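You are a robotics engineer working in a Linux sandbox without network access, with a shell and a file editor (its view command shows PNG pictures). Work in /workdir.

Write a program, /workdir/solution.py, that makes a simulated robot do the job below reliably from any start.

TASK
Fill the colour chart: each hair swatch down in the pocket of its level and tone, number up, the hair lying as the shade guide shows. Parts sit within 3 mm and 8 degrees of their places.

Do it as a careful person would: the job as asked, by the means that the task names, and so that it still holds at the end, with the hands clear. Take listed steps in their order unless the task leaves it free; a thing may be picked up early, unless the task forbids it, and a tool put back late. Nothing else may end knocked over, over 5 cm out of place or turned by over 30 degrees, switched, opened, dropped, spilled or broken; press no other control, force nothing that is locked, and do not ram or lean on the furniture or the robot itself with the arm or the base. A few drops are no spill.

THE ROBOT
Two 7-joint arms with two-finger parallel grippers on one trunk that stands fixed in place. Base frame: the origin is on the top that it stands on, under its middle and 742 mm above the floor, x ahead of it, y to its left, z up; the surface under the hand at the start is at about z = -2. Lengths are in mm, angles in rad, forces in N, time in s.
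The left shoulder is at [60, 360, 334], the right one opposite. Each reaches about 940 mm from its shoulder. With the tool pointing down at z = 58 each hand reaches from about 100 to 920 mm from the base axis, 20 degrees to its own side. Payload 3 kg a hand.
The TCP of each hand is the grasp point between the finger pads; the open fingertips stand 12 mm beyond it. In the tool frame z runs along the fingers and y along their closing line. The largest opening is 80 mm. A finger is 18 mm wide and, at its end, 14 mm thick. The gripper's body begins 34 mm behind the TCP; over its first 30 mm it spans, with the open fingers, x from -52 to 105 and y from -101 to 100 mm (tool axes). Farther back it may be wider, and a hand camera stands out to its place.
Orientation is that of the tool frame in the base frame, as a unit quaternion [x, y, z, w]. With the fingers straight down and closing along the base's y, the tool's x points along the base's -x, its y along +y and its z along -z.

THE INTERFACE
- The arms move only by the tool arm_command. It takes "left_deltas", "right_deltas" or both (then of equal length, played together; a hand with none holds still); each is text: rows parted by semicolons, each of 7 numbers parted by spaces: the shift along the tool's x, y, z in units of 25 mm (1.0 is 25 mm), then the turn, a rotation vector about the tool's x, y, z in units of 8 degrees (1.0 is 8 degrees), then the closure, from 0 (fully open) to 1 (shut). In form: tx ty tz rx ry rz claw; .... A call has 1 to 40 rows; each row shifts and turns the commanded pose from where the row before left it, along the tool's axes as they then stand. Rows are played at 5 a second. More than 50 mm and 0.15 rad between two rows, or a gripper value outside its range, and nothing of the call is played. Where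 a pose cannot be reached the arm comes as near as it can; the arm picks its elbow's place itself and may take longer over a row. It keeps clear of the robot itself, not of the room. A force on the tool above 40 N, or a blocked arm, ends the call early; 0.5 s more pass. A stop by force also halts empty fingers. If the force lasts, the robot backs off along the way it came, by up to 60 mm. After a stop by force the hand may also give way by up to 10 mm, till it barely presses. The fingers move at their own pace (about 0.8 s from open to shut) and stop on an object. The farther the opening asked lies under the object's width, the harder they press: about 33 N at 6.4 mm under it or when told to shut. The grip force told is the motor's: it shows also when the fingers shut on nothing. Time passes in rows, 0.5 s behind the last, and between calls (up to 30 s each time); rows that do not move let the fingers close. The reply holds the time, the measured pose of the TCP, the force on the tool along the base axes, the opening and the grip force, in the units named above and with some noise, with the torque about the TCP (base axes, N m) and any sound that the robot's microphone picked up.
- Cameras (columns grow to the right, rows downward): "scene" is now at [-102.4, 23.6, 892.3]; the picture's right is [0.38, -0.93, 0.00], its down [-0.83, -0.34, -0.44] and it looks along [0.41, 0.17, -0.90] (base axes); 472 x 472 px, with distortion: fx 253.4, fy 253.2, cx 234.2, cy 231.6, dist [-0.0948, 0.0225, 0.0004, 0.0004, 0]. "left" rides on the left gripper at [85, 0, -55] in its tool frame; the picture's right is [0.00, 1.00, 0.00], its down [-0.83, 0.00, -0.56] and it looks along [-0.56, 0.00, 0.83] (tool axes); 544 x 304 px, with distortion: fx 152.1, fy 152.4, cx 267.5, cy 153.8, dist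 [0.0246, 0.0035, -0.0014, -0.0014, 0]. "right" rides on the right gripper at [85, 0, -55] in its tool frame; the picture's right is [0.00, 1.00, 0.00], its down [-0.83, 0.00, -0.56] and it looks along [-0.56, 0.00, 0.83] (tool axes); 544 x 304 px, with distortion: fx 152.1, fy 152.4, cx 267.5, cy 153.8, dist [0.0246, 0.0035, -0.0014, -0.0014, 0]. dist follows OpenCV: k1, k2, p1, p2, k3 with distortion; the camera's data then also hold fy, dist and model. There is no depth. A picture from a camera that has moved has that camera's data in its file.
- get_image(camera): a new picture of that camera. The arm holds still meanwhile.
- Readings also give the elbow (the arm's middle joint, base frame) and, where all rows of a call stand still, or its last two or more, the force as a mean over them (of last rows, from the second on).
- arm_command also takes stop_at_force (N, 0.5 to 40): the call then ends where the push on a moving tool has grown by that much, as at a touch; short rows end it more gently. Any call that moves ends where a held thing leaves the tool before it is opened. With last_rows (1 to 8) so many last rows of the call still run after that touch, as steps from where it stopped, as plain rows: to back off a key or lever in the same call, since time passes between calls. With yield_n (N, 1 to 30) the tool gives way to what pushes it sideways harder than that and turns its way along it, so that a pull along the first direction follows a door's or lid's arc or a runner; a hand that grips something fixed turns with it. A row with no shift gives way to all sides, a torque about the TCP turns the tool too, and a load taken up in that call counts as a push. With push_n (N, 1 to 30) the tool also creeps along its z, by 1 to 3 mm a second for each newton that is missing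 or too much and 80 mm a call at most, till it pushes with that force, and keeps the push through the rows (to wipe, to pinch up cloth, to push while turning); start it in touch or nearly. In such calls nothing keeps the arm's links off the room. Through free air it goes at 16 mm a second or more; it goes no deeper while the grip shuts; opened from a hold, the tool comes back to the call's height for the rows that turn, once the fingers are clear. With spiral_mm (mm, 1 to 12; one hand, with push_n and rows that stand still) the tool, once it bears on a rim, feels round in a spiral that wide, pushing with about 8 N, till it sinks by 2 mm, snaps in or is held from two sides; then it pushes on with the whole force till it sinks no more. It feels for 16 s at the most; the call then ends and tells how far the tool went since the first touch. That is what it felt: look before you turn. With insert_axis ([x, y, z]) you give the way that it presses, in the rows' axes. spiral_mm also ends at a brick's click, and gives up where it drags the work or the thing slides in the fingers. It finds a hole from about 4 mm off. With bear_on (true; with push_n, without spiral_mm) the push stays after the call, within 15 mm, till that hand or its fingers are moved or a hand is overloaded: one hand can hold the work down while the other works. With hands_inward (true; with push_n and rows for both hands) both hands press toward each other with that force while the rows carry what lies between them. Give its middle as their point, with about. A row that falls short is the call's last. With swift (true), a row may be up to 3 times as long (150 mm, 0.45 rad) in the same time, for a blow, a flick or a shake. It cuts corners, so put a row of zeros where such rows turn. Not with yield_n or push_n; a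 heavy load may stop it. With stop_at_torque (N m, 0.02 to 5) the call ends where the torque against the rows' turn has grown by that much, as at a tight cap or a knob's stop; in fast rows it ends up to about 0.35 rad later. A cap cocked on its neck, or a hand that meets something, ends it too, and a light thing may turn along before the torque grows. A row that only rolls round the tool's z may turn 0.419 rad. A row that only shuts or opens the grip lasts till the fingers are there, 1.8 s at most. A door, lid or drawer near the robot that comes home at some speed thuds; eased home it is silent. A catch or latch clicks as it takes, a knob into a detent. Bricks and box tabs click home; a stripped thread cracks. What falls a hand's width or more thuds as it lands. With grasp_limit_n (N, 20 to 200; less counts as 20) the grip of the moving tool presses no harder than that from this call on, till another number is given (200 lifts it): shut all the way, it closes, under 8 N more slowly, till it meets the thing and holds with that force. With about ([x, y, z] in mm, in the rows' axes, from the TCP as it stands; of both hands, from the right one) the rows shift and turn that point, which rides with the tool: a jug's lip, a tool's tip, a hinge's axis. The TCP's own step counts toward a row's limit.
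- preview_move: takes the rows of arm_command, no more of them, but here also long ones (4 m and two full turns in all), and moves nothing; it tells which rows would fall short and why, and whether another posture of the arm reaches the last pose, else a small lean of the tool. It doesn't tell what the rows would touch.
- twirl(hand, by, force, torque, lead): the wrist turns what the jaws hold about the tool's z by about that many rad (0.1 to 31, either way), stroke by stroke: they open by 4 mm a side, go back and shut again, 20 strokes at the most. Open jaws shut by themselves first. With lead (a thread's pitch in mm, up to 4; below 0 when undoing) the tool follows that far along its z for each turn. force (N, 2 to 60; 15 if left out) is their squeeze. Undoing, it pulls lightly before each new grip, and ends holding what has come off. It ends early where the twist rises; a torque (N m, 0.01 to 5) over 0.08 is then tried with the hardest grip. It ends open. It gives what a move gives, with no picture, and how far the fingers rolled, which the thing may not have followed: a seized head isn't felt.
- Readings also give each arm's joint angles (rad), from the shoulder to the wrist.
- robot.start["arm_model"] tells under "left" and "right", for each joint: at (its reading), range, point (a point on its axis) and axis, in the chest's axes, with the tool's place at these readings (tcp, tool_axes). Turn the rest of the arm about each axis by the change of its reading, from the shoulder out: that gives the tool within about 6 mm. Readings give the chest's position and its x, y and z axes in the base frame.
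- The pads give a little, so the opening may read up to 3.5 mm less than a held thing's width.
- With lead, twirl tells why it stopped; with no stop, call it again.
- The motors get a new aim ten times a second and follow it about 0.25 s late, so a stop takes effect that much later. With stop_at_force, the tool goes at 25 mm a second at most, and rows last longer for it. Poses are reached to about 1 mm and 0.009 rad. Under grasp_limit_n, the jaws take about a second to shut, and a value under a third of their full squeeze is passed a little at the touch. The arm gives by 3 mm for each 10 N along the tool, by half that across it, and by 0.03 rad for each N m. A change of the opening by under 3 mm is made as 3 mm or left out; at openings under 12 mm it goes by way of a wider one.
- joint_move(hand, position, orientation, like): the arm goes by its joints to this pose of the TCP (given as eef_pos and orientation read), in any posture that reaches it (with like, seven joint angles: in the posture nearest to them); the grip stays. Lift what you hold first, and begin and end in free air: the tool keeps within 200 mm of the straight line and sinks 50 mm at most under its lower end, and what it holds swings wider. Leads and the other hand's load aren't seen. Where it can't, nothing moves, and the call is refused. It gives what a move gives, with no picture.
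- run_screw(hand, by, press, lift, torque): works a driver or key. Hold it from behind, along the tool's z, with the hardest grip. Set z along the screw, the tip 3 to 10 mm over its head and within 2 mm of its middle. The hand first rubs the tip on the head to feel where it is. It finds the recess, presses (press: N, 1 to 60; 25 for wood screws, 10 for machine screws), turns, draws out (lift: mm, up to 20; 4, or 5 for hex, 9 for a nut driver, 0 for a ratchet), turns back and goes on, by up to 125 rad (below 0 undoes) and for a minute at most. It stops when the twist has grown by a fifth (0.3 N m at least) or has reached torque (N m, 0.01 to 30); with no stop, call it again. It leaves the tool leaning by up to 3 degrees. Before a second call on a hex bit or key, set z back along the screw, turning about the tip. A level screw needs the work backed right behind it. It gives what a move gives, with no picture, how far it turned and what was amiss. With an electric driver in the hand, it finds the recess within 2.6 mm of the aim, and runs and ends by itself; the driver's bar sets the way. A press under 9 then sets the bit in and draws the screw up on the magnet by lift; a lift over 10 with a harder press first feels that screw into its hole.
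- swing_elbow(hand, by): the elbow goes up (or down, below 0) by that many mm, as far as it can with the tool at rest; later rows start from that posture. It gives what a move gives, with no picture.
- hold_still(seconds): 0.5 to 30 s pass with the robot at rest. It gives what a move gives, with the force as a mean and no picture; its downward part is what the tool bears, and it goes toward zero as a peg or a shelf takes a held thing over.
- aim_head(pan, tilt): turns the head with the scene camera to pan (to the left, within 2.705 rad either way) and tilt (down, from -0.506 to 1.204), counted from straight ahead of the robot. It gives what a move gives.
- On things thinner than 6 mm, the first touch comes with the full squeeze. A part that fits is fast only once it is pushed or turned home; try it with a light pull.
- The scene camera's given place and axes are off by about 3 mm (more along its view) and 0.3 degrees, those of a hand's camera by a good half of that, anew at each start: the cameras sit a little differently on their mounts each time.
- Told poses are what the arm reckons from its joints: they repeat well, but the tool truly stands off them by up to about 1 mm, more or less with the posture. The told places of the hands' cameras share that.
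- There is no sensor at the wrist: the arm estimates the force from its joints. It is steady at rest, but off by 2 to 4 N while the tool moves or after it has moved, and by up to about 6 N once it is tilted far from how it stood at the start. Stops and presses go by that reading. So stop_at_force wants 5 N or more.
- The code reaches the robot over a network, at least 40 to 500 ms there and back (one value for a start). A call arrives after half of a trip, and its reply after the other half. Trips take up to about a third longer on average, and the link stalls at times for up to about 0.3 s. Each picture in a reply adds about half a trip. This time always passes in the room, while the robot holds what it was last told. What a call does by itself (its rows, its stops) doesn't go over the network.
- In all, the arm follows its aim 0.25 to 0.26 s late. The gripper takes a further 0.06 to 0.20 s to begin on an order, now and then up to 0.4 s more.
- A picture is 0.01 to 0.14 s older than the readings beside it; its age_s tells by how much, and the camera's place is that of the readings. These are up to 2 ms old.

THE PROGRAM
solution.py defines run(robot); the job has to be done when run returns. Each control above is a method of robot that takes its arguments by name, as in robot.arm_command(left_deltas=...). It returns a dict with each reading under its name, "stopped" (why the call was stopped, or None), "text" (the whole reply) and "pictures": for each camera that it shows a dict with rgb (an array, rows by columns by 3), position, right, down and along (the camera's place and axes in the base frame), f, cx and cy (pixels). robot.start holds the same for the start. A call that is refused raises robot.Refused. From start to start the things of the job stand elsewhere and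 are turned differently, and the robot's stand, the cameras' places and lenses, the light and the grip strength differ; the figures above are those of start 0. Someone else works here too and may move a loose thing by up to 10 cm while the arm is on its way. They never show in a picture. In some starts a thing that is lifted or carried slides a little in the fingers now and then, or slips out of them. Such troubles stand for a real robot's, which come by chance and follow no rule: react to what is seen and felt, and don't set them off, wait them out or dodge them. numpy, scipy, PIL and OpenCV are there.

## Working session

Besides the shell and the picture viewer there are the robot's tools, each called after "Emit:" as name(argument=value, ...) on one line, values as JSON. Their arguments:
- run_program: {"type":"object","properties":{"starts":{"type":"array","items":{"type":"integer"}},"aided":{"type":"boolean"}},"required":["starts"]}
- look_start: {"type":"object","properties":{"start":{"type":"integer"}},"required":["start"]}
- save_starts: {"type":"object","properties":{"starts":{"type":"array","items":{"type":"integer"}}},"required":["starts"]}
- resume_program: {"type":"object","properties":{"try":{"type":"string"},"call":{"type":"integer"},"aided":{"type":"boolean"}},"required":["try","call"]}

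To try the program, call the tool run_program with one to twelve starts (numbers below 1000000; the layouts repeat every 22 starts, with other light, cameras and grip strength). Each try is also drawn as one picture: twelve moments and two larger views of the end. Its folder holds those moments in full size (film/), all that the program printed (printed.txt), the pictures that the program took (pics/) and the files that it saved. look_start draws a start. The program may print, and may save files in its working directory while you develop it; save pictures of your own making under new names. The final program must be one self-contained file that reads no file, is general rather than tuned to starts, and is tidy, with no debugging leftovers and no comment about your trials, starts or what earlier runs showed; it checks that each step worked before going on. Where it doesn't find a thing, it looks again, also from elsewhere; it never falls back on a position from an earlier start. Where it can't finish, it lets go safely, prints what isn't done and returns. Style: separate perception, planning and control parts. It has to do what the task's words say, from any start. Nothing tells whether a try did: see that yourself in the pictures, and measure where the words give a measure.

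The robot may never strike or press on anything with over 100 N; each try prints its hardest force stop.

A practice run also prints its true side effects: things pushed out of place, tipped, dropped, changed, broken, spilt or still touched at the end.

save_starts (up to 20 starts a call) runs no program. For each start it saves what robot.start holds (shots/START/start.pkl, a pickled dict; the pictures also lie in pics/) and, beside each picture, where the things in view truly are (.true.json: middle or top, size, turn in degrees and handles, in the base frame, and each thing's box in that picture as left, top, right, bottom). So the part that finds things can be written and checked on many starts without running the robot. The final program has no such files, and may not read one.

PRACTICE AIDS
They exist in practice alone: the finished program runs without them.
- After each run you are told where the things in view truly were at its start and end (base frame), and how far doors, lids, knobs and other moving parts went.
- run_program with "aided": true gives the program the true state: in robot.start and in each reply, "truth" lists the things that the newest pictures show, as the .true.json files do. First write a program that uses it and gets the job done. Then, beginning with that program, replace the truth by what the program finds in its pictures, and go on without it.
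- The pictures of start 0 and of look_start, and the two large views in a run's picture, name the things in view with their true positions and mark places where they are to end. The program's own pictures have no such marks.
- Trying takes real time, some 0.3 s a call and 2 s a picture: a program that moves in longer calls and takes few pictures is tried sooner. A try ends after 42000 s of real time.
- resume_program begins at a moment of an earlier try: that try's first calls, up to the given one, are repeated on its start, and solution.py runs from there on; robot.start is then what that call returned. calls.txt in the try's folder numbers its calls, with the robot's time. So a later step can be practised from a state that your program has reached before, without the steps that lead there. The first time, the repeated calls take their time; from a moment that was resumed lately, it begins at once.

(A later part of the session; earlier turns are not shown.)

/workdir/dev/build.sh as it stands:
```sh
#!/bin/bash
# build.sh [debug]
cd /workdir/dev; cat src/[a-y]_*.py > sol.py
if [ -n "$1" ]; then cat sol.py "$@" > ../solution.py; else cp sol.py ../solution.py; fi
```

```bash
grep -h "^L \|STUCK\|Error" /tmp/tp_*.txt; ps aux | grep t_plan | head
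```

```text
L 0 moves 21 rows [839] 65s
L 1 moves 20 rows [1004] 54s
L 10 moves 18 rows [772] 31s
L 11 moves 19 rows [931] 61s
L 12 moves 20 rows [811] 63s
L 13 moves 21 rows [769] 69s
L 14 moves 25 rows [1004] 101s
L 15 moves 24 rows [957] 125s
L 16 moves 18 rows [970] 30s
L 17 moves 19 rows [916] 42s
L 18 moves 19 rows [873] 39s
L 19 moves 19 rows [865] 50s
L 2 moves 19 rows [900] 46s
L 3 moves 18 rows [863] 35s
L 4 moves 18 rows [841] 48s
L 5 moves 19 rows [881] 49s
L 6 moves 19 rows [878] 74s
L 7 moves 19 rows [858] 60s
L 8 moves 19 rows [795] 48s
L 9 moves 21 rows [1006] 69s
agent    12600  0.0  0.0   3660  2404 ?        S    09:23   0:00 xargs -P 1 -I{} sh -c python t_plan.py {} > /tmp/tp_{}.txt 2>&1
agent    12847  0.0  0.1   5260  4192 ?        S    09:43   0:00 sh -c python t_plan.py 20 > /tmp/tp_20.txt 2>&1
agent    12966  0.0  0.0   4320  2680 ?        S    09:43   0:00 grep t_plan
```

```bash
cat /tmp/bash_jobs.1000/e835e73243cf/stdout | tail -26; grep -h "^L 2[01]\|STUCK\|Error\|ROUTE False" /tmp/tp_*.txt; cd /workdir/dev; cp -r src src_v8; ./build.sh; python lint.py; md5sum ../solution.py; python -c "print([s%22 for s in range(2530,2552)])"
```

```text
            if pl.room(act,m.swatch).ground_slack(P[None])[0]>0: m.swatch.pose=P;break
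    print('L',i,'moves',k,'rows',rows,'%.0fs'%(time.time()-t0),flush=True)
print(n)
   relay right 6.8 [108. 100.] -126.0 h0 pitch 32 32.0 y0 z29 [ 122. -112.] 
   tug left 7.3 [288. 374.] 121.0 h90 pitch 32 40.0 y-12 z17 [30.  1.] 
   tug left 14.6 [169. 449.] -104.0 h-55 pitch 45 40.0 y4 z17 [77. 46.] 
   relay left 8.4 [247. 496.] -104.0 h-90 pitch 32 32.0 y1 z21 [  65. -100.] 
   push left 16.4 [ 17. -98.] 114.0 h-165 pitch -26 80.0 y-26 z18 [70. 57.] 
   push left 11.8 [ 89. -43.] 132.0 h10 pitch 45 80.0 y75 z18 [80. 41.] 
L 14 moves 25 rows [1004] 101s
Counter({'insert': 16, 'elbow': 7, 'relay': 5, 'tug': 2, 'push': 2})
   relay left 5.6 [ 118. -106.] 153.0 h0 pitch 12 32.0 y0 z28 [121. -95.] 
   relay left 6.1 [542. -34.] -2.0 h180 pitch -12 32.0 y0 z28 [ -69. -154.] 
   relay left 6.2 [ 252. -368.] 20.0 h0 pitch -24 32.0 y0 z29 [66.  7.] 
   relay right 7.0 [110.  85.] -172.0 h0 pitch 20 32.0 y0 z29 [131.  74.] 
   tug right 11.0 [  38. -171.] 124.0 h125 pitch 32 40.0 y-3 z17 [90.  6.] 
   tug left 11.8 [170. 358.] 112.0 h70 pitch 45 40.0 y-34 z17 [ 83. -35.] 
L 15 moves 24 rows [957] 125s
Counter({'insert': 16, 'relay': 6, 'elbow': 2, 'tug': 2})
   relay right 7.0 [497. -31.] -143.0 h0 pitch -12 32.0 y0 z28 [-100. -166.] 
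   relay right 7.7 [127. 234.] 127.0 h180 pitch -24 32.0 y0 z29 [ 68. -33.] 
   tug right 10.3 [189. 323.] 78.0 h-90 pitch -26 40.0 y-24 z17 [ 67. -60.] 
   drag left 20.2 [ 81. 254.] -71.0 h150 pitch 52 80.0 y18 z27 [ 88. -17.] 
   relay right 5.9 [169. 236.] -71.0 h0 pitch -12 32.0 y0 z28 [ 26. -43.] 
L 20 moves 21 rows [1004] 45s
Counter({'insert': 16, 'elbow': 4, 'relay': 3, 'tug': 1, 'drag': 1})
L 20 moves 21 rows [1004] 45s
L 21 moves 17 rows [655] 23s
unused def run
long lines 0 of 2289
45a21854d442032372234a189528423b  ../solution.py
[0, 1, 2, 3, 4, 5, 6, 7, 8, 9, 10, 11, 12, 13, 14, 15, 16, 17, 18, 19, 20, 21]
```

Emit:
run_program(starts=[2530,2531,2532,2533,2534,2535,2536,2537,2538,2539,2540], aided=false)

```text
start 2530: the program ran to its end; ended at 2039 s after 1132 calls; force stops 0; side effects: none; picture: runs/043_start2530/film.png
truly, at the start (base frame, mm): hair swatch middle [267.0, -138.0, 2.0], turned 44.0 degrees; hair swatch middle [124.0, -99.0, 2.0], turned 20.0 degrees; hair swatch middle [272.0, 408.0, 2.0], turned 174.0 degrees; hair swatch middle [93.0, -4.0, 2.0], turned 123.0 degrees; hair swatch middle [387.0, 387.0, 2.0], turned -3.0 degrees; hair swatch middle [194.0, -82.0, 2.0], turned 23.0 degrees; hair swatch middle [39.0, 228.0, 2.0], turned -128.0 degrees; hair swatch middle [485.0, 420.0, 2.0], turned -104.0 degrees; hair swatch middle [556.0, 247.0, 2.0], turned 142.0 degrees; hair swatch middle [458.0, 334.0, 2.0], turned 101.0 degrees; hair swatch middle [252.0, -45.0, 2.0], turned -148.0 degrees; hair swatch middle [630.0, 447.0, 2.0], turned -116.0 degrees; hair swatch middle [128.0, 118.0, 2.0], turned -27.0 degrees; hair swatch middle [396.0, 577.0, 2.0], turned 150.0 degrees; hair swatch middle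 [184.0, 31.0, 2.0], turned -117.0 degrees; hair swatch middle [697.0, 194.0, 2.0], turned 155.0 degrees
truly, at the end (base frame, mm): hair swatch middle [469.0, 113.0, 12.0], turned -134.0 degrees; hair swatch middle [438.0, 81.0, 12.0], turned -134.0 degrees; hair swatch middle [405.0, 47.0, 12.0], turned -134.0 degrees; hair swatch middle [91.0, -3.0, 2.0], turned 122.0 degrees; hair swatch middle [420.0, 162.0, 12.0], turned -134.0 degrees; hair swatch middle [388.0, 129.0, 12.0], turned -134.0 degrees; hair swatch middle [355.0, 96.0, 12.0], turned -134.0 degrees; hair swatch middle [323.0, 63.0, 12.0], turned -134.0 degrees; hair swatch middle [370.0, 209.0, 12.0], turned -134.0 degrees; hair swatch middle [338.0, 176.0, 12.0], turned -134.0 degrees; hair swatch middle [306.0, 144.0, 12.0], turned -134.0 degrees; hair swatch middle [274.0, 110.0, 12.0], turned -134.0 degrees; hair swatch middle [320.0, 258.0, 12.0], turned -134.0 degrees; hair swatch middle [288.0, 225.0, 12.0], turned -134.0 degrees; hair swatch middle [256.0, 191.0, 12.0], turned -134.0 degrees; hair swatch middle [225.0, 159.0, 12.0], turned -134.0 degrees
Setback: the swatch has slipped out on the way.
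Setback: swatch 10.1 hardly moved.
Setback: swatch 10.1 hardly moved.
Setback: swatch 10.1 hardly moved.
Setback: swatch 10.1 hardly moved.
Setback: swatch 10.1 hardly moved.
Setback: swatch 10.1 hardly moved.
Setback: swatch 10.1 hardly moved.
Setback: swatch 10.1 hardly moved.
Setback: swatch 10.1 hardly moved.
Setback: swatch 10.1 hardly moved.
Setback: swatch 10.1 hardly moved.
Setback: swatch 10.1 hardly moved.
Setback: swatch 10.1 hardly moved.
Setback: swatch 10.1 hardly moved.
Setback: swatch 10.1 hardly moved.
Setback: swatch 10.1 hardly moved.
Not in their pockets: 10.1.

start 2531: the program ran to its end; ended at 1176 s after 565 calls; force stops 0; side effects: none; picture: runs/043_start2531/film.png
truly, at the start (base frame, mm): hair swatch middle [82.0, -199.0, 4.0], turned -20.0 degrees; hair swatch middle [476.0, -341.0, 4.0], turned 159.0 degrees; hair swatch middle [677.0, 290.0, 4.0], turned 103.0 degrees; hair swatch middle [346.0, -383.0, 4.0], turned -50.0 degrees; hair swatch middle [215.0, 444.0, 4.0], turned 177.0 degrees; hair swatch middle [574.0, -262.0, 4.0], turned 153.0 degrees; hair swatch middle [264.0, -221.0, 4.0], turned 68.0 degrees; hair swatch middle [563.0, 202.0, 4.0], turned 169.0 degrees; hair swatch middle [406.0, 462.0, 4.0], turned 84.0 degrees; hair swatch middle [464.0, 368.0, 4.0], turned -119.0 degrees; hair swatch middle [359.0, -170.0, 4.0], turned -102.0 degrees; hair swatch middle [142.0, 231.0, 4.0], turned -147.0 degrees; hair swatch middle [486.0, -203.0, 4.0], turned 162.0 degrees; hair swatch middle [487.0, 271.0, 4.0], turned 106.0 degrees; hair swatch middle [203.0, -126.0, 4.0], turned -32.0 degrees; hair swatch middle [395.0, 249.0, 4.0], turned 110.0 degrees
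truly, at the end (base frame, mm): hair swatch middle [502.0, 77.0, 14.0], turned -100.0 degrees; hair swatch middle [495.0, 32.0, 14.0], turned -100.0 degrees; hair swatch middle [486.0, -14.0, 14.0], turned -100.0 degrees; hair swatch middle [478.0, -59.0, 14.0], turned -101.0 degrees; hair swatch middle [434.0, 89.0, 14.0], turned -101.0 degrees; hair swatch middle [426.0, 44.0, 14.0], turned -100.0 degrees; hair swatch middle [418.0, -1.0, 14.0], turned -100.0 degrees; hair swatch middle [410.0, -47.0, 14.0], turned -100.0 degrees; hair swatch middle [367.0, 101.0, 14.0], turned -100.0 degrees; hair swatch middle [359.0, 56.0, 14.0], turned -100.0 degrees; hair swatch middle [350.0, 11.0, 14.0], turned -101.0 degrees; hair swatch middle [341.0, -34.0, 14.0], turned -100.0 degrees; hair swatch middle [299.0, 115.0, 14.0], turned -100.0 degrees; hair swatch middle [290.0, 69.0, 14.0], turned -100.0 degrees; hair swatch middle [282.0, 23.0, 14.0], turned -101.0 degrees; hair swatch middle [274.0, -21.0, 14.0], turned -101.0 degrees
Setback: the swatch has slipped out on the way.
Setback: the swatch has slipped out on the way.
All swatches are in their pockets.

start 2532: the program ran to its end; ended at 706 s after 415 calls; force stops 0; side effects: none; picture: runs/043_start2532/film.png
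truly, at the start (base frame, mm): hair swatch middle [295.0, -269.0, 7.0], turned 77.0 degrees; hair swatch middle [112.0, -211.0, 7.0], turned -12.0 degrees; hair swatch middle [356.0, 333.0, 7.0], turned 78.0 degrees; hair swatch middle [430.0, -184.0, 7.0], turned -148.0 degrees; hair swatch middle [517.0, 187.0, 7.0], turned -98.0 degrees; hair swatch middle [171.0, -126.0, 7.0], turned -59.0 degrees; hair swatch middle [508.0, -171.0, 7.0], turned 114.0 degrees; hair swatch middle [218.0, 177.0, 7.0], turned -32.0 degrees; hair swatch middle [588.0, 199.0, 7.0], turned -171.0 degrees; hair swatch middle [366.0, 224.0, 7.0], turned -31.0 degrees; hair swatch middle [507.0, -280.0, 7.0], turned 145.0 degrees; hair swatch middle [503.0, 410.0, 7.0], turned -178.0 degrees; hair swatch middle [341.0, -204.0, 7.0], turned 106.0 degrees; hair swatch middle [521.0, 335.0, 7.0], turned 66.0 degrees; hair swatch middle [385.0, -355.0, 7.0], turned 138.0 degrees; hair swatch middle [346.0, 420.0, 7.0], turned 83.0 degrees
truly, at the end (base frame, mm): hair swatch middle [506.0, 53.0, 17.0], turned -100.0 degrees; hair swatch middle [497.0, 8.0, 17.0], turned -100.0 degrees; hair swatch middle [490.0, -37.0, 17.0], turned -100.0 degrees; hair swatch middle [482.0, -82.0, 17.0], turned -101.0 degrees; hair swatch middle [438.0, 66.0, 17.0], turned -100.0 degrees; hair swatch middle [429.0, 20.0, 17.0], turned -100.0 degrees; hair swatch middle [422.0, -25.0, 17.0], turned -100.0 degrees; hair swatch middle [414.0, -71.0, 17.0], turned -100.0 degrees; hair swatch middle [370.0, 77.0, 17.0], turned -100.0 degrees; hair swatch middle [361.0, 31.0, 17.0], turned -99.0 degrees; hair swatch middle [354.0, -14.0, 17.0], turned -100.0 degrees; hair swatch middle [347.0, -59.0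, 17.0], turned -100.0 degrees; hair swatch middle [302.0, 89.0, 17.0], turned -100.0 degrees; hair swatch middle [294.0, 43.0, 17.0], turned -100.0 degrees; hair swatch middle [286.0, -1.0, 17.0], turned -100.0 degrees; hair swatch middle [278.0, -47.0, 17.0], turned -100.0 degrees
All swatches are in their pockets.

start 2533: the program ran to its end; ended at 746 s after 429 calls; force stops 0; side effects: none; picture: runs/043_start2533/film.png
truly, at the start (base frame, mm): hair swatch middle [249.0, -299.0, 6.0], turned -73.0 degrees; hair swatch middle [519.0, -182.0, 6.0], turned 148.0 degrees; hair swatch middle [294.0, 261.0, 6.0], turned -15.0 degrees; hair swatch middle [405.0, -241.0, 6.0], turned -160.0 degrees; hair swatch middle [164.0, 143.0, 6.0], turned -10.0 degrees; hair swatch middle [415.0, -377.0, 6.0], turned 8.0 degrees; hair swatch middle [412.0, 222.0, 6.0], turned 109.0 degrees; hair swatch middle [235.0, 166.0, 6.0], turned 177.0 degrees; hair swatch middle [386.0, 337.0, 6.0], turned -112.0 degrees; hair swatch middle [491.0, -298.0, 6.0], turned -70.0 degrees; hair swatch middle [116.0, 224.0, 6.0], turned -172.0 degrees; hair swatch middle [310.0, -229.0, 6.0], turned 26.0 degrees; hair swatch middle [484.0, 256.0, 6.0], turned 108.0 degrees; hair swatch middle [328.0, -423.0, 6.0], turned -29.0 degrees; hair swatch middle [258.0, 373.0, 6.0], turned -23.0 degrees; shade guide middle [670.0, 15.0, 130.0], turned -84.0 degrees
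truly, at the end (base frame, mm): hair swatch middle [456.0, 46.0, 16.0], turned -83.0 degrees; hair swatch middle [462.0, 1.0, 16.0], turned -84.0 degrees; hair swatch middle [467.0, -45.0, 16.0], turned -83.0 degrees; hair swatch middle [472.0, -91.0, 16.0], turned -83.0 degrees; hair swatch middle [388.0, 38.0, 16.0], turned -83.0 degrees; hair swatch middle [392.0, -8.0, 16.0], turned -83.0 degrees; hair swatch middle [399.0, -53.0, 16.0], turned -83.0 degrees; hair swatch middle [404.0, -99.0, 16.0], turned -83.0 degrees; hair swatch middle [319.0, 30.0, 16.0], turned -84.0 degrees; hair swatch middle [324.0, -16.0, 16.0], turned -83.0 degrees; hair swatch middle [330.0, -62.0, 16.0], turned -83.0 degrees; hair swatch middle [335.0, -108.0, 16.0], turned -83.0 degrees; hair swatch middle [250.0, 21.0, 16.0], turned -84.0 degrees; hair swatch middle [256.0, -24.0, 16.0], turned -83.0 degrees; hair swatch middle [261.0, -70.0, 16.0], turned -83.0 degrees; hair swatch middle [266.0, -115.0, 16.0], turned -83.0 degrees
All swatches are in their pockets.

start 2534: the program ran to its end; ended at 873 s after 429 calls; force stops 0; side effects: none; picture: runs/043_start2534/film.png
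truly, at the start (base frame, mm): hair swatch middle [519.0, -273.0, 7.0], turned 116.0 degrees; hair swatch middle [444.0, -196.0, 7.0], turned -47.0 degrees; hair swatch middle [401.0, 339.0, 7.0], turned 28.0 degrees; hair swatch middle [339.0, -255.0, 7.0], turned -1.0 degrees; hair swatch middle [439.0, 241.0, 7.0], turned 58.0 degrees; hair swatch middle [415.0, -291.0, 7.0], turned 32.0 degrees; hair swatch middle [145.0, -14.0, 7.0], turned 63.0 degrees; hair swatch middle [169.0, 113.0, 7.0], turned 19.0 degrees; hair swatch middle [260.0, 292.0, 7.0], turned -52.0 degrees; hair swatch middle [552.0, 148.0, 7.0], turned 84.0 degrees; hair swatch middle [151.0, -93.0, 7.0], turned -55.0 degrees; hair swatch middle [524.0, 234.0, 7.0], turned -66.0 degrees; hair swatch middle [235.0, -221.0, 7.0], turned 145.0 degrees; hair swatch middle [254.0, 168.0, 7.0], turned -128.0 degrees; hair swatch middle [297.0, -416.0, 7.0], turned -166.0 degrees; hair swatch middle [588.0, 299.0, 7.0], turned 72.0 degrees
truly, at the end (base frame, mm): hair swatch middle [483.0, 42.0, 17.0], turned -91.0 degrees; hair swatch middle [481.0, -4.0, 17.0], turned -91.0 degrees; hair swatch middle [481.0, -50.0, 17.0], turned -91.0 degrees; hair swatch middle [479.0, -96.0, 17.0], turned -91.0 degrees; hair swatch middle [414.0, 44.0, 17.0], turned -91.0 degrees; hair swatch middle [412.0, -3.0, 17.0], turned -92.0 degrees; hair swatch middle [412.0, -49.0, 17.0], turned -92.0 degrees; hair swatch middle [410.0, -94.0, 17.0], turned -91.0 degrees; hair swatch middle [344.0, 46.0, 17.0], turned -92.0 degrees; hair swatch middle [344.0, 0.0, 17.0], turned -92.0 degrees; hair swatch middle [342.0, -47.0, 17.0], turned -92.0 degrees; hair swatch middle [341.0, -93.0, 17.0], turned -91.0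 degrees; hair swatch middle [275.0, 47.0, 17.0], turned -92.0 degrees; hair swatch middle [274.0, 1.0, 17.0], turned -91.0 degrees; hair swatch middle [273.0, -45.0, 17.0], turned -91.0 degrees; hair swatch middle [272.0, -91.0, 17.0], turned -91.0 degrees
All swatches are in their pockets.

start 2535: the program ran to its end; ended at 804 s after 486 calls; force stops 0; side effects: none; picture: runs/043_start2535/film.png
truly, at the start (base frame, mm): hair swatch middle [316.0, -262.0, 7.0], turned 48.0 degrees; hair swatch middle [166.0, -193.0, 7.0], turned -89.0 degrees; hair swatch middle [577.0, 292.0, 7.0], turned -164.0 degrees; hair swatch middle [510.0, -148.0, 7.0], turned 179.0 degrees; hair swatch middle [370.0, 248.0, 7.0], turned 13.0 degrees; hair swatch middle [423.0, -218.0, 7.0], turned 159.0 degrees; hair swatch middle [486.0, -237.0, 7.0], turned -144.0 degrees; hair swatch middle [447.0, 260.0, 7.0], turned 163.0 degrees; hair swatch middle [439.0, 387.0, 7.0], turned -25.0 degrees; hair swatch middle [274.0, 291.0, 7.0], turned 67.0 degrees; hair swatch middle [294.0, -159.0, 7.0], turned 83.0 degrees; hair swatch middle [306.0, 429.0, 7.0], turned 172.0 degrees; hair swatch middle [407.0, -324.0, 7.0], turned -171.0 degrees; hair swatch middle [531.0, 206.0, 7.0], turned -161.0 degrees; hair swatch middle [231.0, -272.0, 7.0], turned -158.0 degrees; hair swatch middle [214.0, 206.0, 7.0], turned -42.0 degrees
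truly, at the end (base frame, mm): hair swatch middle [491.0, 61.0, 17.0], turned -95.0 degrees; hair swatch middle [488.0, 15.0, 17.0], turned -95.0 degrees; hair swatch middle [485.0, -31.0, 17.0], turned -94.0 degrees; hair swatch middle [481.0, -76.0, 17.0], turned -95.0 degrees; hair swatch middle [423.0, 67.0, 17.0], turned -95.0 degrees; hair swatch middle [419.0, 20.0, 17.0], turned -94.0 degrees; hair swatch middle [416.0, -25.0, 17.0], turned -94.0 degrees; hair swatch middle [412.0, -71.0, 17.0], turned -95.0 degrees; hair swatch middle [354.0, 72.0, 17.0], turned -94.0 degrees; hair swatch middle [350.0, 26.0, 17.0], turned -94.0 degrees; hair swatch middle [347.0, -20.0, 17.0], turned -95.0 degrees; hair swatch middle [343.0, -65.0, 17.0], turned -94.0 degrees; hair swatch middle [285.0, 78.0, 17.0], turned -95.0 degrees; hair swatch middle [281.0, 31.0, 17.0], turned -94.0 degrees; hair swatch middle [278.0, -14.0, 17.0], turned -95.0 degrees; hair swatch middle [274.0, -60.0, 17.0], turned -94.0 degrees
Setback: the swatch has slipped out on the way.
All swatches are in their pockets.

start 2536: the program ran to its end; ended at 963 s after 493 calls; force stops 0; side effects: none; picture: runs/043_start2536/film.png
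truly, at the start (base frame, mm): hair swatch middle [498.0, -284.0, 0.0], turned -120.0 degrees; hair swatch middle [407.0, -300.0, 0.0], turned 176.0 degrees; hair swatch middle [301.0, 141.0, 0.0], turned -119.0 degrees; hair swatch middle [492.0, -514.0, 0.0], turned 102.0 degrees; hair swatch middle [179.0, 266.0, 0.0], turned 134.0 degrees; hair swatch middle [471.0, -375.0, 0.0], turned -63.0 degrees; hair swatch middle [460.0, -436.0, 0.0], turned 126.0 degrees; hair swatch middle [371.0, 325.0, 0.0], turned -27.0 degrees; hair swatch middle [111.0, -26.0, 0.0], turned -166.0 degrees; hair swatch middle [238.0, 107.0, 0.0], turned 28.0 degrees; hair swatch middle [518.0, 33.0, 0.0], turned -152.0 degrees; hair swatch middle [228.0, 201.0, 0.0], turned 176.0 degrees; hair swatch middle [574.0, -244.0, 0.0], turned -179.0 degrees; hair swatch middle [376.0, 166.0, 0.0], turned -148.0 degrees; hair swatch middle [216.0, -329.0, 0.0], turned 65.0 degrees; hair swatch middle [226.0, 347.0, 0.0], turned -153.0 degrees
truly, at the end (base frame, mm): hair swatch middle [466.0, -3.0, 10.0], turned -76.0 degrees; hair swatch middle [477.0, -48.0, 10.0], turned -75.0 degrees; hair swatch middle [489.0, -92.0, 10.0], turned -75.0 degrees; hair swatch middle [501.0, -137.0, 10.0], turned -75.0 degrees; hair swatch middle [399.0, -21.0, 10.0], turned -76.0 degrees; hair swatch middle [410.0, -65.0, 10.0], turned -75.0 degrees; hair swatch middle [422.0, -110.0, 10.0], turned -75.0 degrees; hair swatch middle [433.0, -155.0, 10.0], turned -76.0 degrees; hair swatch middle [333.0, -38.0, 10.0], turned -76.0 degrees; hair swatch middle [343.0, -82.0, 10.0], turned -76.0 degrees; hair swatch middle [356.0, -127.0, 10.0], turned -75.0 degrees; hair swatch middle [366.0, -171.0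, 10.0], turned -76.0 degrees; hair swatch middle [265.0, -55.0, 10.0], turned -75.0 degrees; hair swatch middle [277.0, -100.0, 10.0], turned -75.0 degrees; hair swatch middle [288.0, -145.0, 10.0], turned -76.0 degrees; hair swatch middle [300.0, -188.0, 10.0], turned -76.0 degrees
All swatches are in their pockets.

start 2537: the program ran to its end; ended at 930 s after 513 calls; force stops 0; side effects: none; picture: runs/043_start2537/film.png
truly, at the start (base frame, mm): hair swatch middle [318.0, -65.0, 9.0], turned -84.0 degrees; hair swatch middle [151.0, 167.0, 9.0], turned 170.0 degrees; hair swatch middle [462.0, 350.0, 9.0], turned 57.0 degrees; hair swatch middle [405.0, -64.0, 9.0], turned -93.0 degrees; hair swatch middle [159.0, 237.0, 9.0], turned 68.0 degrees; hair swatch middle [397.0, -193.0, 9.0], turned -2.0 degrees; hair swatch middle [148.0, -210.0, 9.0], turned -137.0 degrees; hair swatch middle [274.0, 517.0, 9.0], turned 34.0 degrees; hair swatch middle [403.0, 567.0, 9.0], turned 106.0 degrees; hair swatch middle [391.0, 495.0, 9.0], turned -92.0 degrees; hair swatch middle [504.0, -82.0, 9.0], turned 170.0 degrees; hair swatch middle [563.0, 294.0, 9.0], turned 133.0 degrees; hair swatch middle [487.0, -163.0, 9.0], turned -121.0 degrees; hair swatch middle [510.0, 494.0, 9.0], turned -144.0 degrees; hair swatch middle [58.0, 74.0, 9.0], turned -76.0 degrees; hair swatch middle [257.0, 344.0, 9.0], turned 135.0 degrees
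truly, at the end (base frame, mm): hair swatch middle [507.0, 158.0, 19.0], turned -98.0 degrees; hair swatch middle [500.0, 112.0, 19.0], turned -99.0 degrees; hair swatch middle [493.0, 67.0, 19.0], turned -99.0 degrees; hair swatch middle [487.0, 22.0, 19.0], turned -98.0 degrees; hair swatch middle [438.0, 168.0, 19.0], turned -99.0 degrees; hair swatch middle [432.0, 122.0, 19.0], turned -98.0 degrees; hair swatch middle [424.0, 78.0, 19.0], turned -98.0 degrees; hair swatch middle [419.0, 32.0, 19.0], turned -99.0 degrees; hair swatch middle [370.0, 178.0, 19.0], turned -98.0 degrees; hair swatch middle [363.0, 133.0, 19.0], turned -99.0 degrees; hair swatch middle [356.0, 88.0, 19.0], turned -99.0 degrees; hair swatch middle [350.0, 42.0, 19.0], turned -99.0 degrees; hair swatch middle [301.0, 189.0, 19.0], turned -99.0 degrees; hair swatch middle [295.0, 143.0, 19.0], turned -98.0 degrees; hair swatch middle [289.0, 97.0, 19.0], turned -98.0 degrees; hair swatch middle [281.0, 51.0, 19.0], turned -98.0 degrees
All swatches are in their pockets.

start 2538: the program ran to its end; ended at 970 s after 554 calls; force stops 0; side effects: none; picture: runs/043_start2538/film.png
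truly, at the start (base frame, mm): hair swatch middle [524.0, -328.0, -1.0], turned -23.0 degrees; hair swatch middle [236.0, -209.0, -1.0], turned -107.0 degrees; hair swatch middle [271.0, 295.0, -1.0], turned -167.0 degrees; hair swatch middle [536.0, -121.0, -1.0], turned -3.0 degrees; hair swatch middle [463.0, 373.0, -1.0], turned 135.0 degrees; hair swatch middle [482.0, -205.0, -1.0], turned -50.0 degrees; hair swatch middle [341.0, -235.0, -1.0], turned -154.0 degrees; hair swatch middle [85.0, 187.0, -1.0], turned -42.0 degrees; hair swatch middle [405.0, 262.0, -1.0], turned -1.0 degrees; hair swatch middle [187.0, 184.0, -1.0], turned 120.0 degrees; hair swatch middle [342.0, -422.0, -1.0], turned 148.0 degrees; hair swatch middle [118.0, 26.0, -1.0], turned -30.0 degrees; hair swatch middle [400.0, -291.0, -1.0], turned -12.0 degrees; hair swatch middle [489.0, 183.0, -1.0], turned 40.0 degrees; hair swatch middle [156.0, -203.0, -1.0], turned -155.0 degrees; hair swatch middle [329.0, 164.0, -1.0], turned 18.0 degrees
truly, at the end (base frame, mm): hair swatch middle [470.0, 28.0, 9.0], turned -91.0 degrees; hair swatch middle [469.0, -18.0, 9.0], turned -91.0 degrees; hair swatch middle [467.0, -65.0, 9.0], turned -91.0 degrees; hair swatch middle [467.0, -110.0, 9.0], turned -92.0 degrees; hair swatch middle [400.0, 29.0, 9.0], turned -91.0 degrees; hair swatch middle [400.0, -16.0, 9.0], turned -91.0 degrees; hair swatch middle [399.0, -63.0, 9.0], turned -91.0 degrees; hair swatch middle [398.0, -109.0, 9.0], turned -91.0 degrees; hair swatch middle [331.0, 31.0, 9.0], turned -91.0 degrees; hair swatch middle [330.0, -15.0, 9.0], turned -91.0 degrees; hair swatch middle [329.0, -61.0, 9.0], turned -91.0 degrees; hair swatch middle [329.0, -108.0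, 9.0], turned -91.0 degrees; hair swatch middle [263.0, 31.0, 9.0], turned -91.0 degrees; hair swatch middle [261.0, -14.0, 9.0], turned -91.0 degrees; hair swatch middle [260.0, -61.0, 9.0], turned -91.0 degrees; hair swatch middle [260.0, -107.0, 9.0], turned -91.0 degrees
Setback: the swatch has slipped out on the way.
Setback: the swatch has slipped out on the way.
Setback: the swatch has slipped out on the way.
All swatches are in their pockets.

start 2539: the program ran to its end; ended at 787 s after 447 calls; force stops 0; side effects: none; picture: runs/043_start2539/film.png
truly, at the start (base frame, mm): hair swatch middle [468.0, -237.0, 4.0], turned 141.0 degrees; hair swatch middle [320.0, -448.0, 4.0], turned -96.0 degrees; hair swatch middle [522.0, -126.0, 4.0], turned -8.0 degrees; hair swatch middle [234.0, -273.0, 4.0], turned -12.0 degrees; hair swatch middle [311.0, 134.0, 4.0], turned 136.0 degrees; hair swatch middle [106.0, -135.0, 4.0], turned -7.0 degrees; hair swatch middle [415.0, -374.0, 4.0], turned -35.0 degrees; hair swatch middle [498.0, 237.0, 4.0], turned -85.0 degrees; hair swatch middle [430.0, 291.0, 4.0], turned 108.0 degrees; hair swatch middle [500.0, 159.0, 4.0], turned 167.0 degrees; hair swatch middle [162.0, -261.0, 4.0], turned 126.0 degrees; hair swatch middle [247.0, 289.0, 4.0], turned 172.0 degrees; hair swatch middle [317.0, -329.0, 4.0], turned -5.0 degrees; hair swatch middle [329.0, 214.0, 4.0], turned -128.0 degrees; hair swatch middle [342.0, -254.0, 4.0], turned 20.0 degrees; hair swatch middle [134.0, 160.0, 4.0], turned 173.0 degrees
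truly, at the end (base frame, mm): hair swatch middle [459.0, -14.0, 14.0], turned -90.0 degrees; hair swatch middle [459.0, -59.0, 14.0], turned -92.0 degrees; hair swatch middle [458.0, -106.0, 14.0], turned -91.0 degrees; hair swatch middle [457.0, -152.0, 14.0], turned -91.0 degrees; hair swatch middle [390.0, -13.0, 14.0], turned -91.0 degrees; hair swatch middle [389.0, -58.0, 14.0], turned -91.0 degrees; hair swatch middle [389.0, -105.0, 14.0], turned -91.0 degrees; hair swatch middle [388.0, -150.0, 14.0], turned -91.0 degrees; hair swatch middle [321.0, -12.0, 14.0], turned -91.0 degrees; hair swatch middle [321.0, -58.0, 14.0], turned -91.0 degrees; hair swatch middle [319.0, -103.0, 14.0], turned -91.0 degrees; hair swatch middle [319.0, -149.0, 14.0], turned -91.0 degrees; hair swatch middle [253.0, -11.0, 14.0], turned -91.0 degrees; hair swatch middle [251.0, -56.0, 14.0], turned -92.0 degrees; hair swatch middle [251.0, -103.0, 14.0], turned -91.0 degrees; hair swatch middle [250.0, -149.0, 14.0], turned -91.0 degrees
Setback: there is no clear way.
All swatches are in their pockets.

start 2540: the program ran to its end; ended at 802 s after 483 calls; force stops 0; side effects: none; picture: runs/043_start2540/film.png
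truly, at the start (base frame, mm): hair swatch middle [510.0, -102.0, 1.0], turned -9.0 degrees; hair swatch middle [430.0, -321.0, 1.0], turned 130.0 degrees; hair swatch middle [359.0, 236.0, 1.0], turned -46.0 degrees; hair swatch middle [395.0, -401.0, 1.0], turned 94.0 degrees; hair swatch middle [453.0, 280.0, 1.0], turned -1.0 degrees; hair swatch middle [219.0, -267.0, 1.0], turned 158.0 degrees; hair swatch middle [477.0, -183.0, 1.0], turned 72.0 degrees; hair swatch middle [355.0, 306.0, 1.0], turned 110.0 degrees; hair swatch middle [516.0, 172.0, 1.0], turned -90.0 degrees; hair swatch middle [141.0, -2.0, 1.0], turned 15.0 degrees; hair swatch middle [349.0, -187.0, 1.0], turned -30.0 degrees; hair swatch middle [60.0, 153.0, 1.0], turned -81.0 degrees; hair swatch middle [329.0, -318.0, 1.0], turned -48.0 degrees; hair swatch middle [397.0, 378.0, 1.0], turned -93.0 degrees; hair swatch middle [265.0, -173.0, 1.0], turned 135.0 degrees; hair swatch middle [283.0, 351.0, 1.0], turned 139.0 degrees
truly, at the end (base frame, mm): hair swatch middle [462.0, 52.0, 11.0], turned -94.0 degrees; hair swatch middle [459.0, 7.0, 11.0], turned -95.0 degrees; hair swatch middle [454.0, -38.0, 11.0], turned -95.0 degrees; hair swatch middle [450.0, -85.0, 11.0], turned -95.0 degrees; hair swatch middle [394.0, 59.0, 11.0], turned -95.0 degrees; hair swatch middle [389.0, 14.0, 11.0], turned -95.0 degrees; hair swatch middle [385.0, -32.0, 11.0], turned -95.0 degrees; hair swatch middle [381.0, -78.0, 11.0], turned -95.0 degrees; hair swatch middle [325.0, 65.0, 11.0], turned -94.0 degrees; hair swatch middle [321.0, 19.0, 11.0], turned -95.0 degrees; hair swatch middle [316.0, -26.0, 11.0], turned -95.0 degrees; hair swatch middle [312.0, -72.0, 11.0], turned -96.0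 degrees; hair swatch middle [256.0, 72.0, 11.0], turned -96.0 degrees; hair swatch middle [252.0, 26.0, 11.0], turned -95.0 degrees; hair swatch middle [248.0, -20.0, 11.0], turned -95.0 degrees; hair swatch middle [244.0, -66.0, 11.0], turned -95.0 degrees
Setback: the swatch has slipped out on the way.
Setback: there is no clear way.
Setback: the swatch has slipped out on the way.
All swatches are in their pockets.
```

```bash
cd /workdir/dev; cat /tmp/tp_0.txt; cat tmp1.py; cat rp2.py; ls ../runs/043_start2530; wc -l ../runs/043_start2530/calls.txt; sed -n 400,520p ../runs/043_start2530/calls.txt | cut -c1-220
```

```text
   relay left 4.2 [117. -80.] 20.0 h-90 pitch -24 32.0 y-1 z21 [145.  77.] 
   relay right 6.2 [270. 388.] 174.0 h-90 pitch 32 32.0 y1 z21 [184. -77.] 
   drag right 15.7 [ 76. -15.] 123.0 h75 pitch 44 80.0 y-9 z28 [75. 49.] 
   tug left 27.5 [ 55. 216.] -127.0 h-125 pitch 45 40.0 y4 z17 [-28. -12.] 
   tug left 18.6 [ 27. 204.] -127.0 h-110 pitch 44 40.0 y5 z17 [ 89. -11.] 
L 0 moves 21 rows [839] 65s
Counter({'insert': 16, 'elbow': 2, 'relay': 2, 'tug': 2, 'drag': 1})
from common import *
import glob,sys
d='/workdir/runs/'+sys.argv[1]
F=[f for f in sorted(glob.glob(d+'/pics/*.png'),key=lambda f:int(f.split('/')[-1].split('_')[0])) if '/000_' not in f]
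C=[l.split() for l in open(d+'/calls.txt')];k=0;seq=''
for i,c in enumerate(C):
    if c[3]=='get_image':
        p=loadpic(F[k]);k+=1
        R=np.column_stack([p['right'],p['down'],p['along']])@np.array([[0,1,0],[-.83,0,-.56],[-.56,0,.83]]);tcp=p['position']-R@(85,0,-55)
        if int(sys.argv[2])<=int(c[0])<=int(sys.argv[3]): print(seq,'|',c[0],F[k-1].split('/')[-1][:-4],tcp.round().astype(int).tolist())
        seq=''
    else: seq+=' %s%.1f'%(c[3][0],float(c[1])-float(C[i-1][1])) if c[3][0]=='a' else ' '+c[3][0]
from common import loadpic,load
from sol import *
import glob,time,sys
np.set_printoptions(suppress=True,precision=2,linewidth=200)
def desc(g):
    h,l=heading_and_lean(g.tool);return 'h%d p%d op%d t%d at%s'%(round(np.degrees(h)),round(np.degrees(np.arcsin(g.tool[2,0]))),g.opening,np.degrees(g.turn),place_of(g.tool).round())
def tool_of(v):
    R=v.pose[:3,:3]@np.array([[0,1,0],[-.83,0,-.56],[-.56,0,.83]]);R=Rotation.from_matrix(R)
    return pose_of(place_of(v.pose)-R.apply((85,0,-55)),R.as_rotvec())
class Replay:
    def __init__(s,run,layout):
        s.d='/workdir/runs/%s/pics/'%run
        s.N=sorted([f.split('/')[-1][:-4] for f in glob.glob(s.d+'*.png')],key=lambda n:int(n.split('_')[0]))
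        sv=s.V('000_scene');rough=find_chart_outline(sv);s.B={}
        for n in s.N[3:12]:
            if 'scene' in n: break
            ch=read_chart([s.H(n)],rough)
            if ch: s.B[n.split('_')[1]]=find_blur(s.H(n),ch);s.ch=ch
        s.sc=Scene(find_table(sv,s.ch),s.ch,find_guide(sv,s.ch));st=load(layout)
        s.arms={h:Arm(st['arm_model'][h],pose_of(st['chest position'])) for h in HANDS};s.pl=Planner(s.arms,s.sc)
    def V(s,n,**k): return View(loadpic(s.d+n+'.png'),**k)
    def H(s,n,w=80):
        v=s.V(n,blur=s.B.get(n.split('_')[1],.8));v.hide_gripper(tool_of(v),w);return v
    def fill(s,but): s.sc.swatches=[Swatch(s.ch.pocket(x),np.eye(16)[i]) for i,x in enumerate(SHADES) if x!=but]
calls.txt
film
film.png
pics
printed.txt
solution.py
1132 ../runs/043_start2530/calls.txt
400 686.8 s arm_command
401 686.9 s get_image
402 687.8 s preview_move
403 690.0 s arm_command
404 690.1 s get_image
405 692.0 s preview_move
406 692.9 s arm_command
407 693.0 s get_image
408 695.4 s preview_move
409 698.8 s arm_command
410 699.0 s get_image
411 700.7 s preview_move
412 705.0 s arm_command
413 705.1 s get_image
414 708.9 s joint_move
415 709.1 s preview_move
416 712.8 s arm_command
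417 714.0 s joint_move
418 715.2 s joint_move
419 716.6 s arm_command
420 717.8 s joint_move
421 718.1 s preview_move
422 720.2 s arm_command
423 721.5 s joint_move
424 722.6 s joint_move
425 725.7 s arm_command
426 725.8 s get_image
427 727.4 s arm_command
428 735.2 s preview_move
429 739.7 s arm_command
430 740.9 s joint_move
431 742.1 s joint_move
432 742.5 s preview_move
433 746.8 s arm_command
434 747.0 s get_image
435 748.8 s preview_move
436 749.8 s arm_command
437 750.0 s get_image
438 753.0 s arm_command
439 758.8 s arm_command
440 760.3 s arm_command
441 760.4 s get_image
442 761.2 s preview_move
443 763.4 s arm_command
444 763.5 s get_image
445 765.3 s preview_move
446 766.1 s arm_command
447 766.3 s get_image
448 768.1 s preview_move
449 771.6 s arm_command
450 771.7 s get_image
451 773.4 s preview_move
452 777.6 s arm_command
453 777.7 s get_image
454 780.2 s preview_move
455 784.1 s arm_command
456 785.4 s joint_move
457 786.6 s joint_move
458 787.6 s arm_command
459 788.7 s joint_move
460 789.1 s preview_move
461 791.1 s arm_command
462 792.3 s joint_move
463 793.5 s joint_move
464 796.5 s arm_command
465 796.7 s get_image
466 798.2 s arm_command
467 805.8 s preview_move
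468 810.4 s arm_command
469 811.6 s joint_move
470 812.9 s joint_move
471 813.2 s preview_move
472 817.7 s arm_command
473 817.8 s get_image
474 819.6 s preview_move
475 820.6 s arm_command
476 820.8 s get_image
477 823.8 s arm_command
478 829.6 s arm_command
479 831.0 s arm_command
480 831.1 s get_image
481 832.0 s preview_move
482 834.3 s arm_command
483 834.4 s get_image
484 835.9 s preview_move
485 836.7 s arm_command
486 836.8 s get_image
487 839.0 s preview_move
488 841.5 s arm_command
489 841.6 s get_image
490 843.8 s preview_move
491 847.3 s arm_command
492 847.4 s get_image
493 849.9 s preview_move
494 858.3 s arm_command
495 859.1 s arm_command
496 859.3 s get_image
497 862.5 s joint_move
498 863.8 s joint_move
499 865.1 s joint_move
500 865.2 s preview_move
501 867.3 s arm_command
502 867.6 s get_image
503 869.3 s preview_move
504 877.2 s arm_command
505 877.3 s get_image
506 879.7 s arm_command
507 887.9 s preview_move
508 889.8 s arm_command
509 889.9 s get_image
510 891.9 s preview_move
511 892.9 s arm_command
512 893.0 s get_image
513 896.2 s arm_command
514 902.0 s arm_command
515 903.5 s arm_command
516 903.6 s get_image
517 904.4 s preview_move
518 906.7 s arm_command
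519 906.8 s get_image
520 908.6 s preview_move
```

View /workdir/runs/043_start2530/film.png

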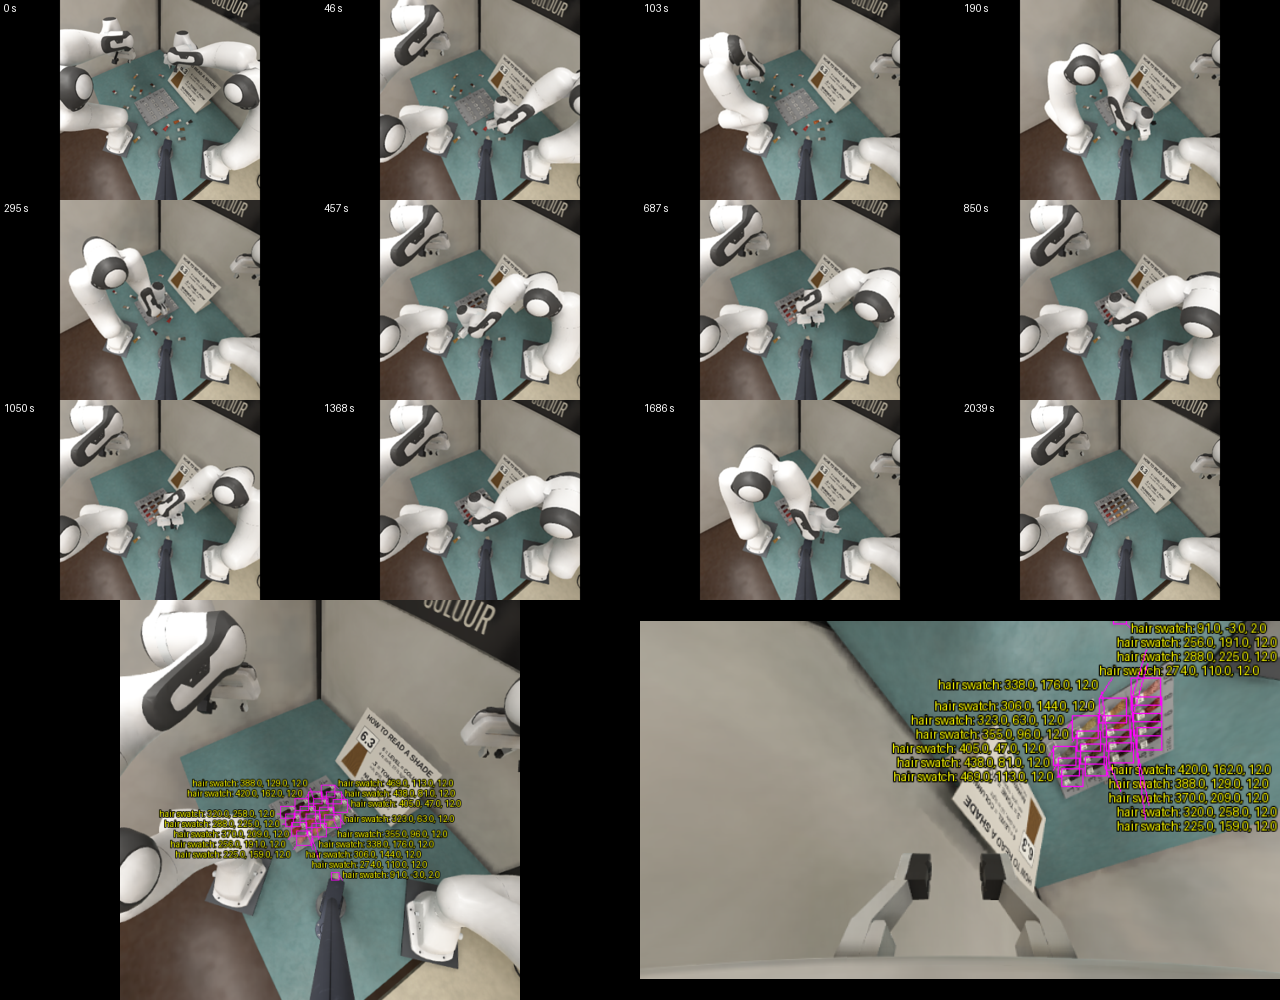

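```bash
cd /workdir/dev; python tmp1.py 043_start2530 360 620; cat mont.py; mkdir -p /tmp/v7 && cat src_v7/*.py > /tmp/v7/sol.py && cp t_plan.py common.py scenes.pkl /tmp/v7/ && cd /tmp/v7 && OMP_NUM_THREADS=1 python t_plan.py 0
```

```text
 p a1.0 | 360 405_right [271, 386, 57]
 a4.1 a1.1 a1.4 p a2.4 a3.7 a1.0 a1.4 | 369 415_right [398, 333, 59]
 p a1.9 | 372 418_right [346, 281, 56]
 p a1.2 | 375 421_right [401, 335, 54]
 a4.3 a1.2 a1.4 j p a6.5 j j j a3.0 | 386 433_right [421, 33, 54]
 a2.6 a2.0 a1.5 a1.2 | 391 438_right [420, 33, 50]
 p a4.1 | 394 441_right [100, -12, 37]
 p a1.1 | 397 444_right [117, -56, 37]
 a3.1 a5.9 a1.4 | 401 449_right [183, 1, 50]
 p a2.2 | 404 452_right [215, 34, 76]
 p a0.9 | 407 455_right [214, 33, 86]
 p a3.4 | 410 458_right [263, 53, 86]
 p a4.3 | 413 461_right [225, 123, 86]
 j p a3.7 j j a1.4 j p a2.1 j j a3.1 | 426 475_left [170, -81, 84]
 a1.6 p a4.5 j j p a4.3 | 434 483_right [101, -11, 38]
 p a1.0 | 437 486_right [117, -54, 38]
 a3.0 a5.8 a1.5 | 441 490_right [183, 2, 49]
 p a2.2 | 444 493_right [215, 34, 75]
 p a0.8 | 447 497_right [213, 33, 86]
 p a3.5 | 450 500_right [263, 52, 86]
 p a4.2 | 453 503_right [223, 123, 86]
 p a3.9 j j a1.0 j p a2.0 j j a3.0 | 465 515_left [170, -82, 85]
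 a1.5 p a4.6 j j p a4.5 | 473 524_right [100, -11, 37]
 p a1.0 | 476 527_right [116, -54, 38]
 a3.0 a5.8 a1.4 | 480 531_right [183, 1, 49]
 p a2.3 | 483 534_right [215, 33, 76]
 p a0.8 | 486 537_right [213, 32, 86]
 p a2.5 | 489 540_right [280, 30, 87]
 p a3.5 | 492 543_right [222, 121, 85]
 p a8.4 a0.8 | 496 548_right [261, -3, 84]
 j j j p a2.1 | 502 554_right [139, 14, 171]
 p a7.9 | 505 557_right [176, -1, 54]
 a2.4 p a1.9 | 509 561_right [100, -11, 37]
 p a1.0 | 512 564_right [116, -55, 38]
 a3.2 a5.8 a1.5 | 516 569_right [183, 2, 50]
 p a2.3 | 519 572_right [215, 34, 76]
 p a0.9 | 522 575_right [214, 33, 85]
 p a3.4 | 525 578_right [264, 53, 86]
 p a4.3 | 528 581_right [224, 123, 86]
 j p a3.6 j j a1.4 j p a2.1 j j a3.0 | 541 594_left [170, -82, 84]
 a1.6 p a4.5 j j p a4.5 | 549 603_right [99, -12, 38]
 p a1.0 | 552 606_right [117, -54, 38]
 a3.3 a5.9 a1.4 | 556 610_right [182, 2, 50]
 p a2.3 | 559 613_right [215, 34, 76]
 p a0.8 | 562 616_right [213, 33, 86]
 p a3.4 | 565 619_right [263, 52, 86]
 p a4.3 | 568 623_right [223, 123, 86]
 p a3.8 j j a1.2 j p a2.1 j j a3.0 | 580 635_left [169, -82, 84]
 a1.5 p a4.5 j j p a4.5 | 588 643_right [100, -10, 37]
 p a1.0 | 591 646_right [117, -54, 37]
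 a3.3 a5.9 a1.4 | 595 651_right [183, 2, 50]
 p a2.3 | 598 654_right [215, 33, 76]
 p a1.0 | 601 657_right [213, 33, 86]
 p a2.5 | 604 660_right [280, 31, 86]
 p a3.6 | 607 663_right [224, 123, 87]
 p a8.4 j j j a0.9 | 614 670_right [262, -3, 84]
 p a2.1 | 617 673_right [139, 14, 172]
 p a7.9 | 620 676_right [174, -2, 54]
import sys,cv2,numpy as np
# mont.py scale cols files...  (hand pictures turned upright)
s=float(sys.argv[1]);n=int(sys.argv[2]);ims=[]
for f in sys.argv[3:]:
    im=cv2.imread(f)
    if im.shape[:2]==(304,544): im=im[::-1,::-1]
    im=cv2.resize(im,None,fx=s,fy=s,interpolation=cv2.INTER_CUBIC if s>=1 else cv2.INTER_AREA)
    cv2.putText(im,f.split('/')[-1][:-4],(3,14),0,0.5,(0,0,255),1); ims.append(im)
H=max(i.shape[0] for i in ims);W=max(i.shape[1] for i in ims)
ims=[cv2.copyMakeBorder(i,0,H-i.shape[0],0,W-i.shape[1],0) for i in ims]
while len(ims)%n: ims.append(ims[0]*0)
cv2.imwrite('/workdir/tmp/m.png',np.vstack([np.hstack(ims[i:i+n]) for i in range(0,len(ims),n)]))
   relay left 4.2 [117. -80.] 20.0 h-90 pitch -24 32.0 y-1 z21 [145.  77.] 
   relay right 6.2 [270. 388.] 174.0 h-90 pitch 32 32.0 y1 z21 [184. -77.] 
   drag right 16.0 [ 76. -15.] 123.0 h75 pitch 44 80.0 y-9 z28 [86. 28.] 
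   tug left 27.5 [ 55. 216.] -127.0 h-125 pitch 45 40.0 y4 z17 [-28. -12.] 
   tug left 18.6 [ 27. 204.] -127.0 h-110 pitch 44 40.0 y5 z17 [ 89. -11.] 
L 0 moves 21 rows [874] 67s
Counter({'insert': 16, 'elbow': 3, 'relay': 2, 'tug': 2, 'drag': 1})
```

```bash
cd /workdir/dev; P=../runs/043_start2530/pics; python mont.py 1.3 2 $P/441_right.png $P/444_right.png $P/449_right.png $P/486_right.png; cat ex14.py | head -60
```

```text
def _fc(s):
    s.find_scene();sc,pl=s.scene,s.planner;s.park();s.picture('scene');z=sc.chart.table
    TP=lambda:[level_pose(*t['centre'][:2],z,np.radians(t['yaw']))@shift(0,20) for t in DBG['truth'] if t['name']=='hair swatch' and t['tilt']<3]
    sc.swatches=[Swatch(p,np.eye(16)[k]-1) for k,p in enumerate(TP())]
    rng=np.random.default_rng(int(abs(sc.chart.pose[0,3])*100));C=grid((-19,-24,-29),(0,30,60,90),(150,180),(-2,0,2,3));rng.shuffle(C);Z={-19:13,-24:12,-29:10.5};n=0
    for y,d,h,off in C:
        g=Grasp(moved(pitched(*np.radians((h,52))),(off,y,Z[y]))@shift(9,46 if h==150 else -46,-FINGERTIP),0,80,0);step=pose_of(40*np.array([np.cos(np.radians(d)),np.sin(np.radians(d)),0]));best=[]
        for w in sc.swatches:
            room=pl.room('left',w);P=np.array([w.pose,w.pose@step])
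            if room.ground_slack(P).min()>6: best.append((visit_costs(room,P,[g]).max(),w))
        c,w=min(best,key=lambda b:b[0])
        if c>3: continue
        hand=s.hands['left'];hand.opening=80;t=w.pose@g.tool;P0=w.pose
        try: s.go('left',moved(t,LIFT*UP),[t,w.pose@step@g.tool])
        except Setback: continue
        ok=hand.touch_down(t,4);e=(place_of(hand.tool)-place_of(t))@P0[:3,:3]
        if ok: hand.drag(place_of(P0@step)-place_of(P0))
        hand.rise(LIFT);s.go('left',moved(pointing_down(heading_and_lean(hand.tool)[0]),place_of(P0)+110*UP));s.picture('left')
        w.pose=min(TP(),key=lambda p:length(place_of(p)-place_of(P0@step)/2-place_of(P0)/2));r=inverse(P0)@w.pose
        print('R',int(y),int(d),int(h),int(off),int(ok),'%.1f %.1f'%(e[0],e[2]),round(place_of(r)@place_of(step)/40),round(np.degrees(yaw_of(r))));n+=1
        if n==30: break
    print('.'*1900)
Job.fill_chart=_fc
Job.undone=lambda s:[]
```

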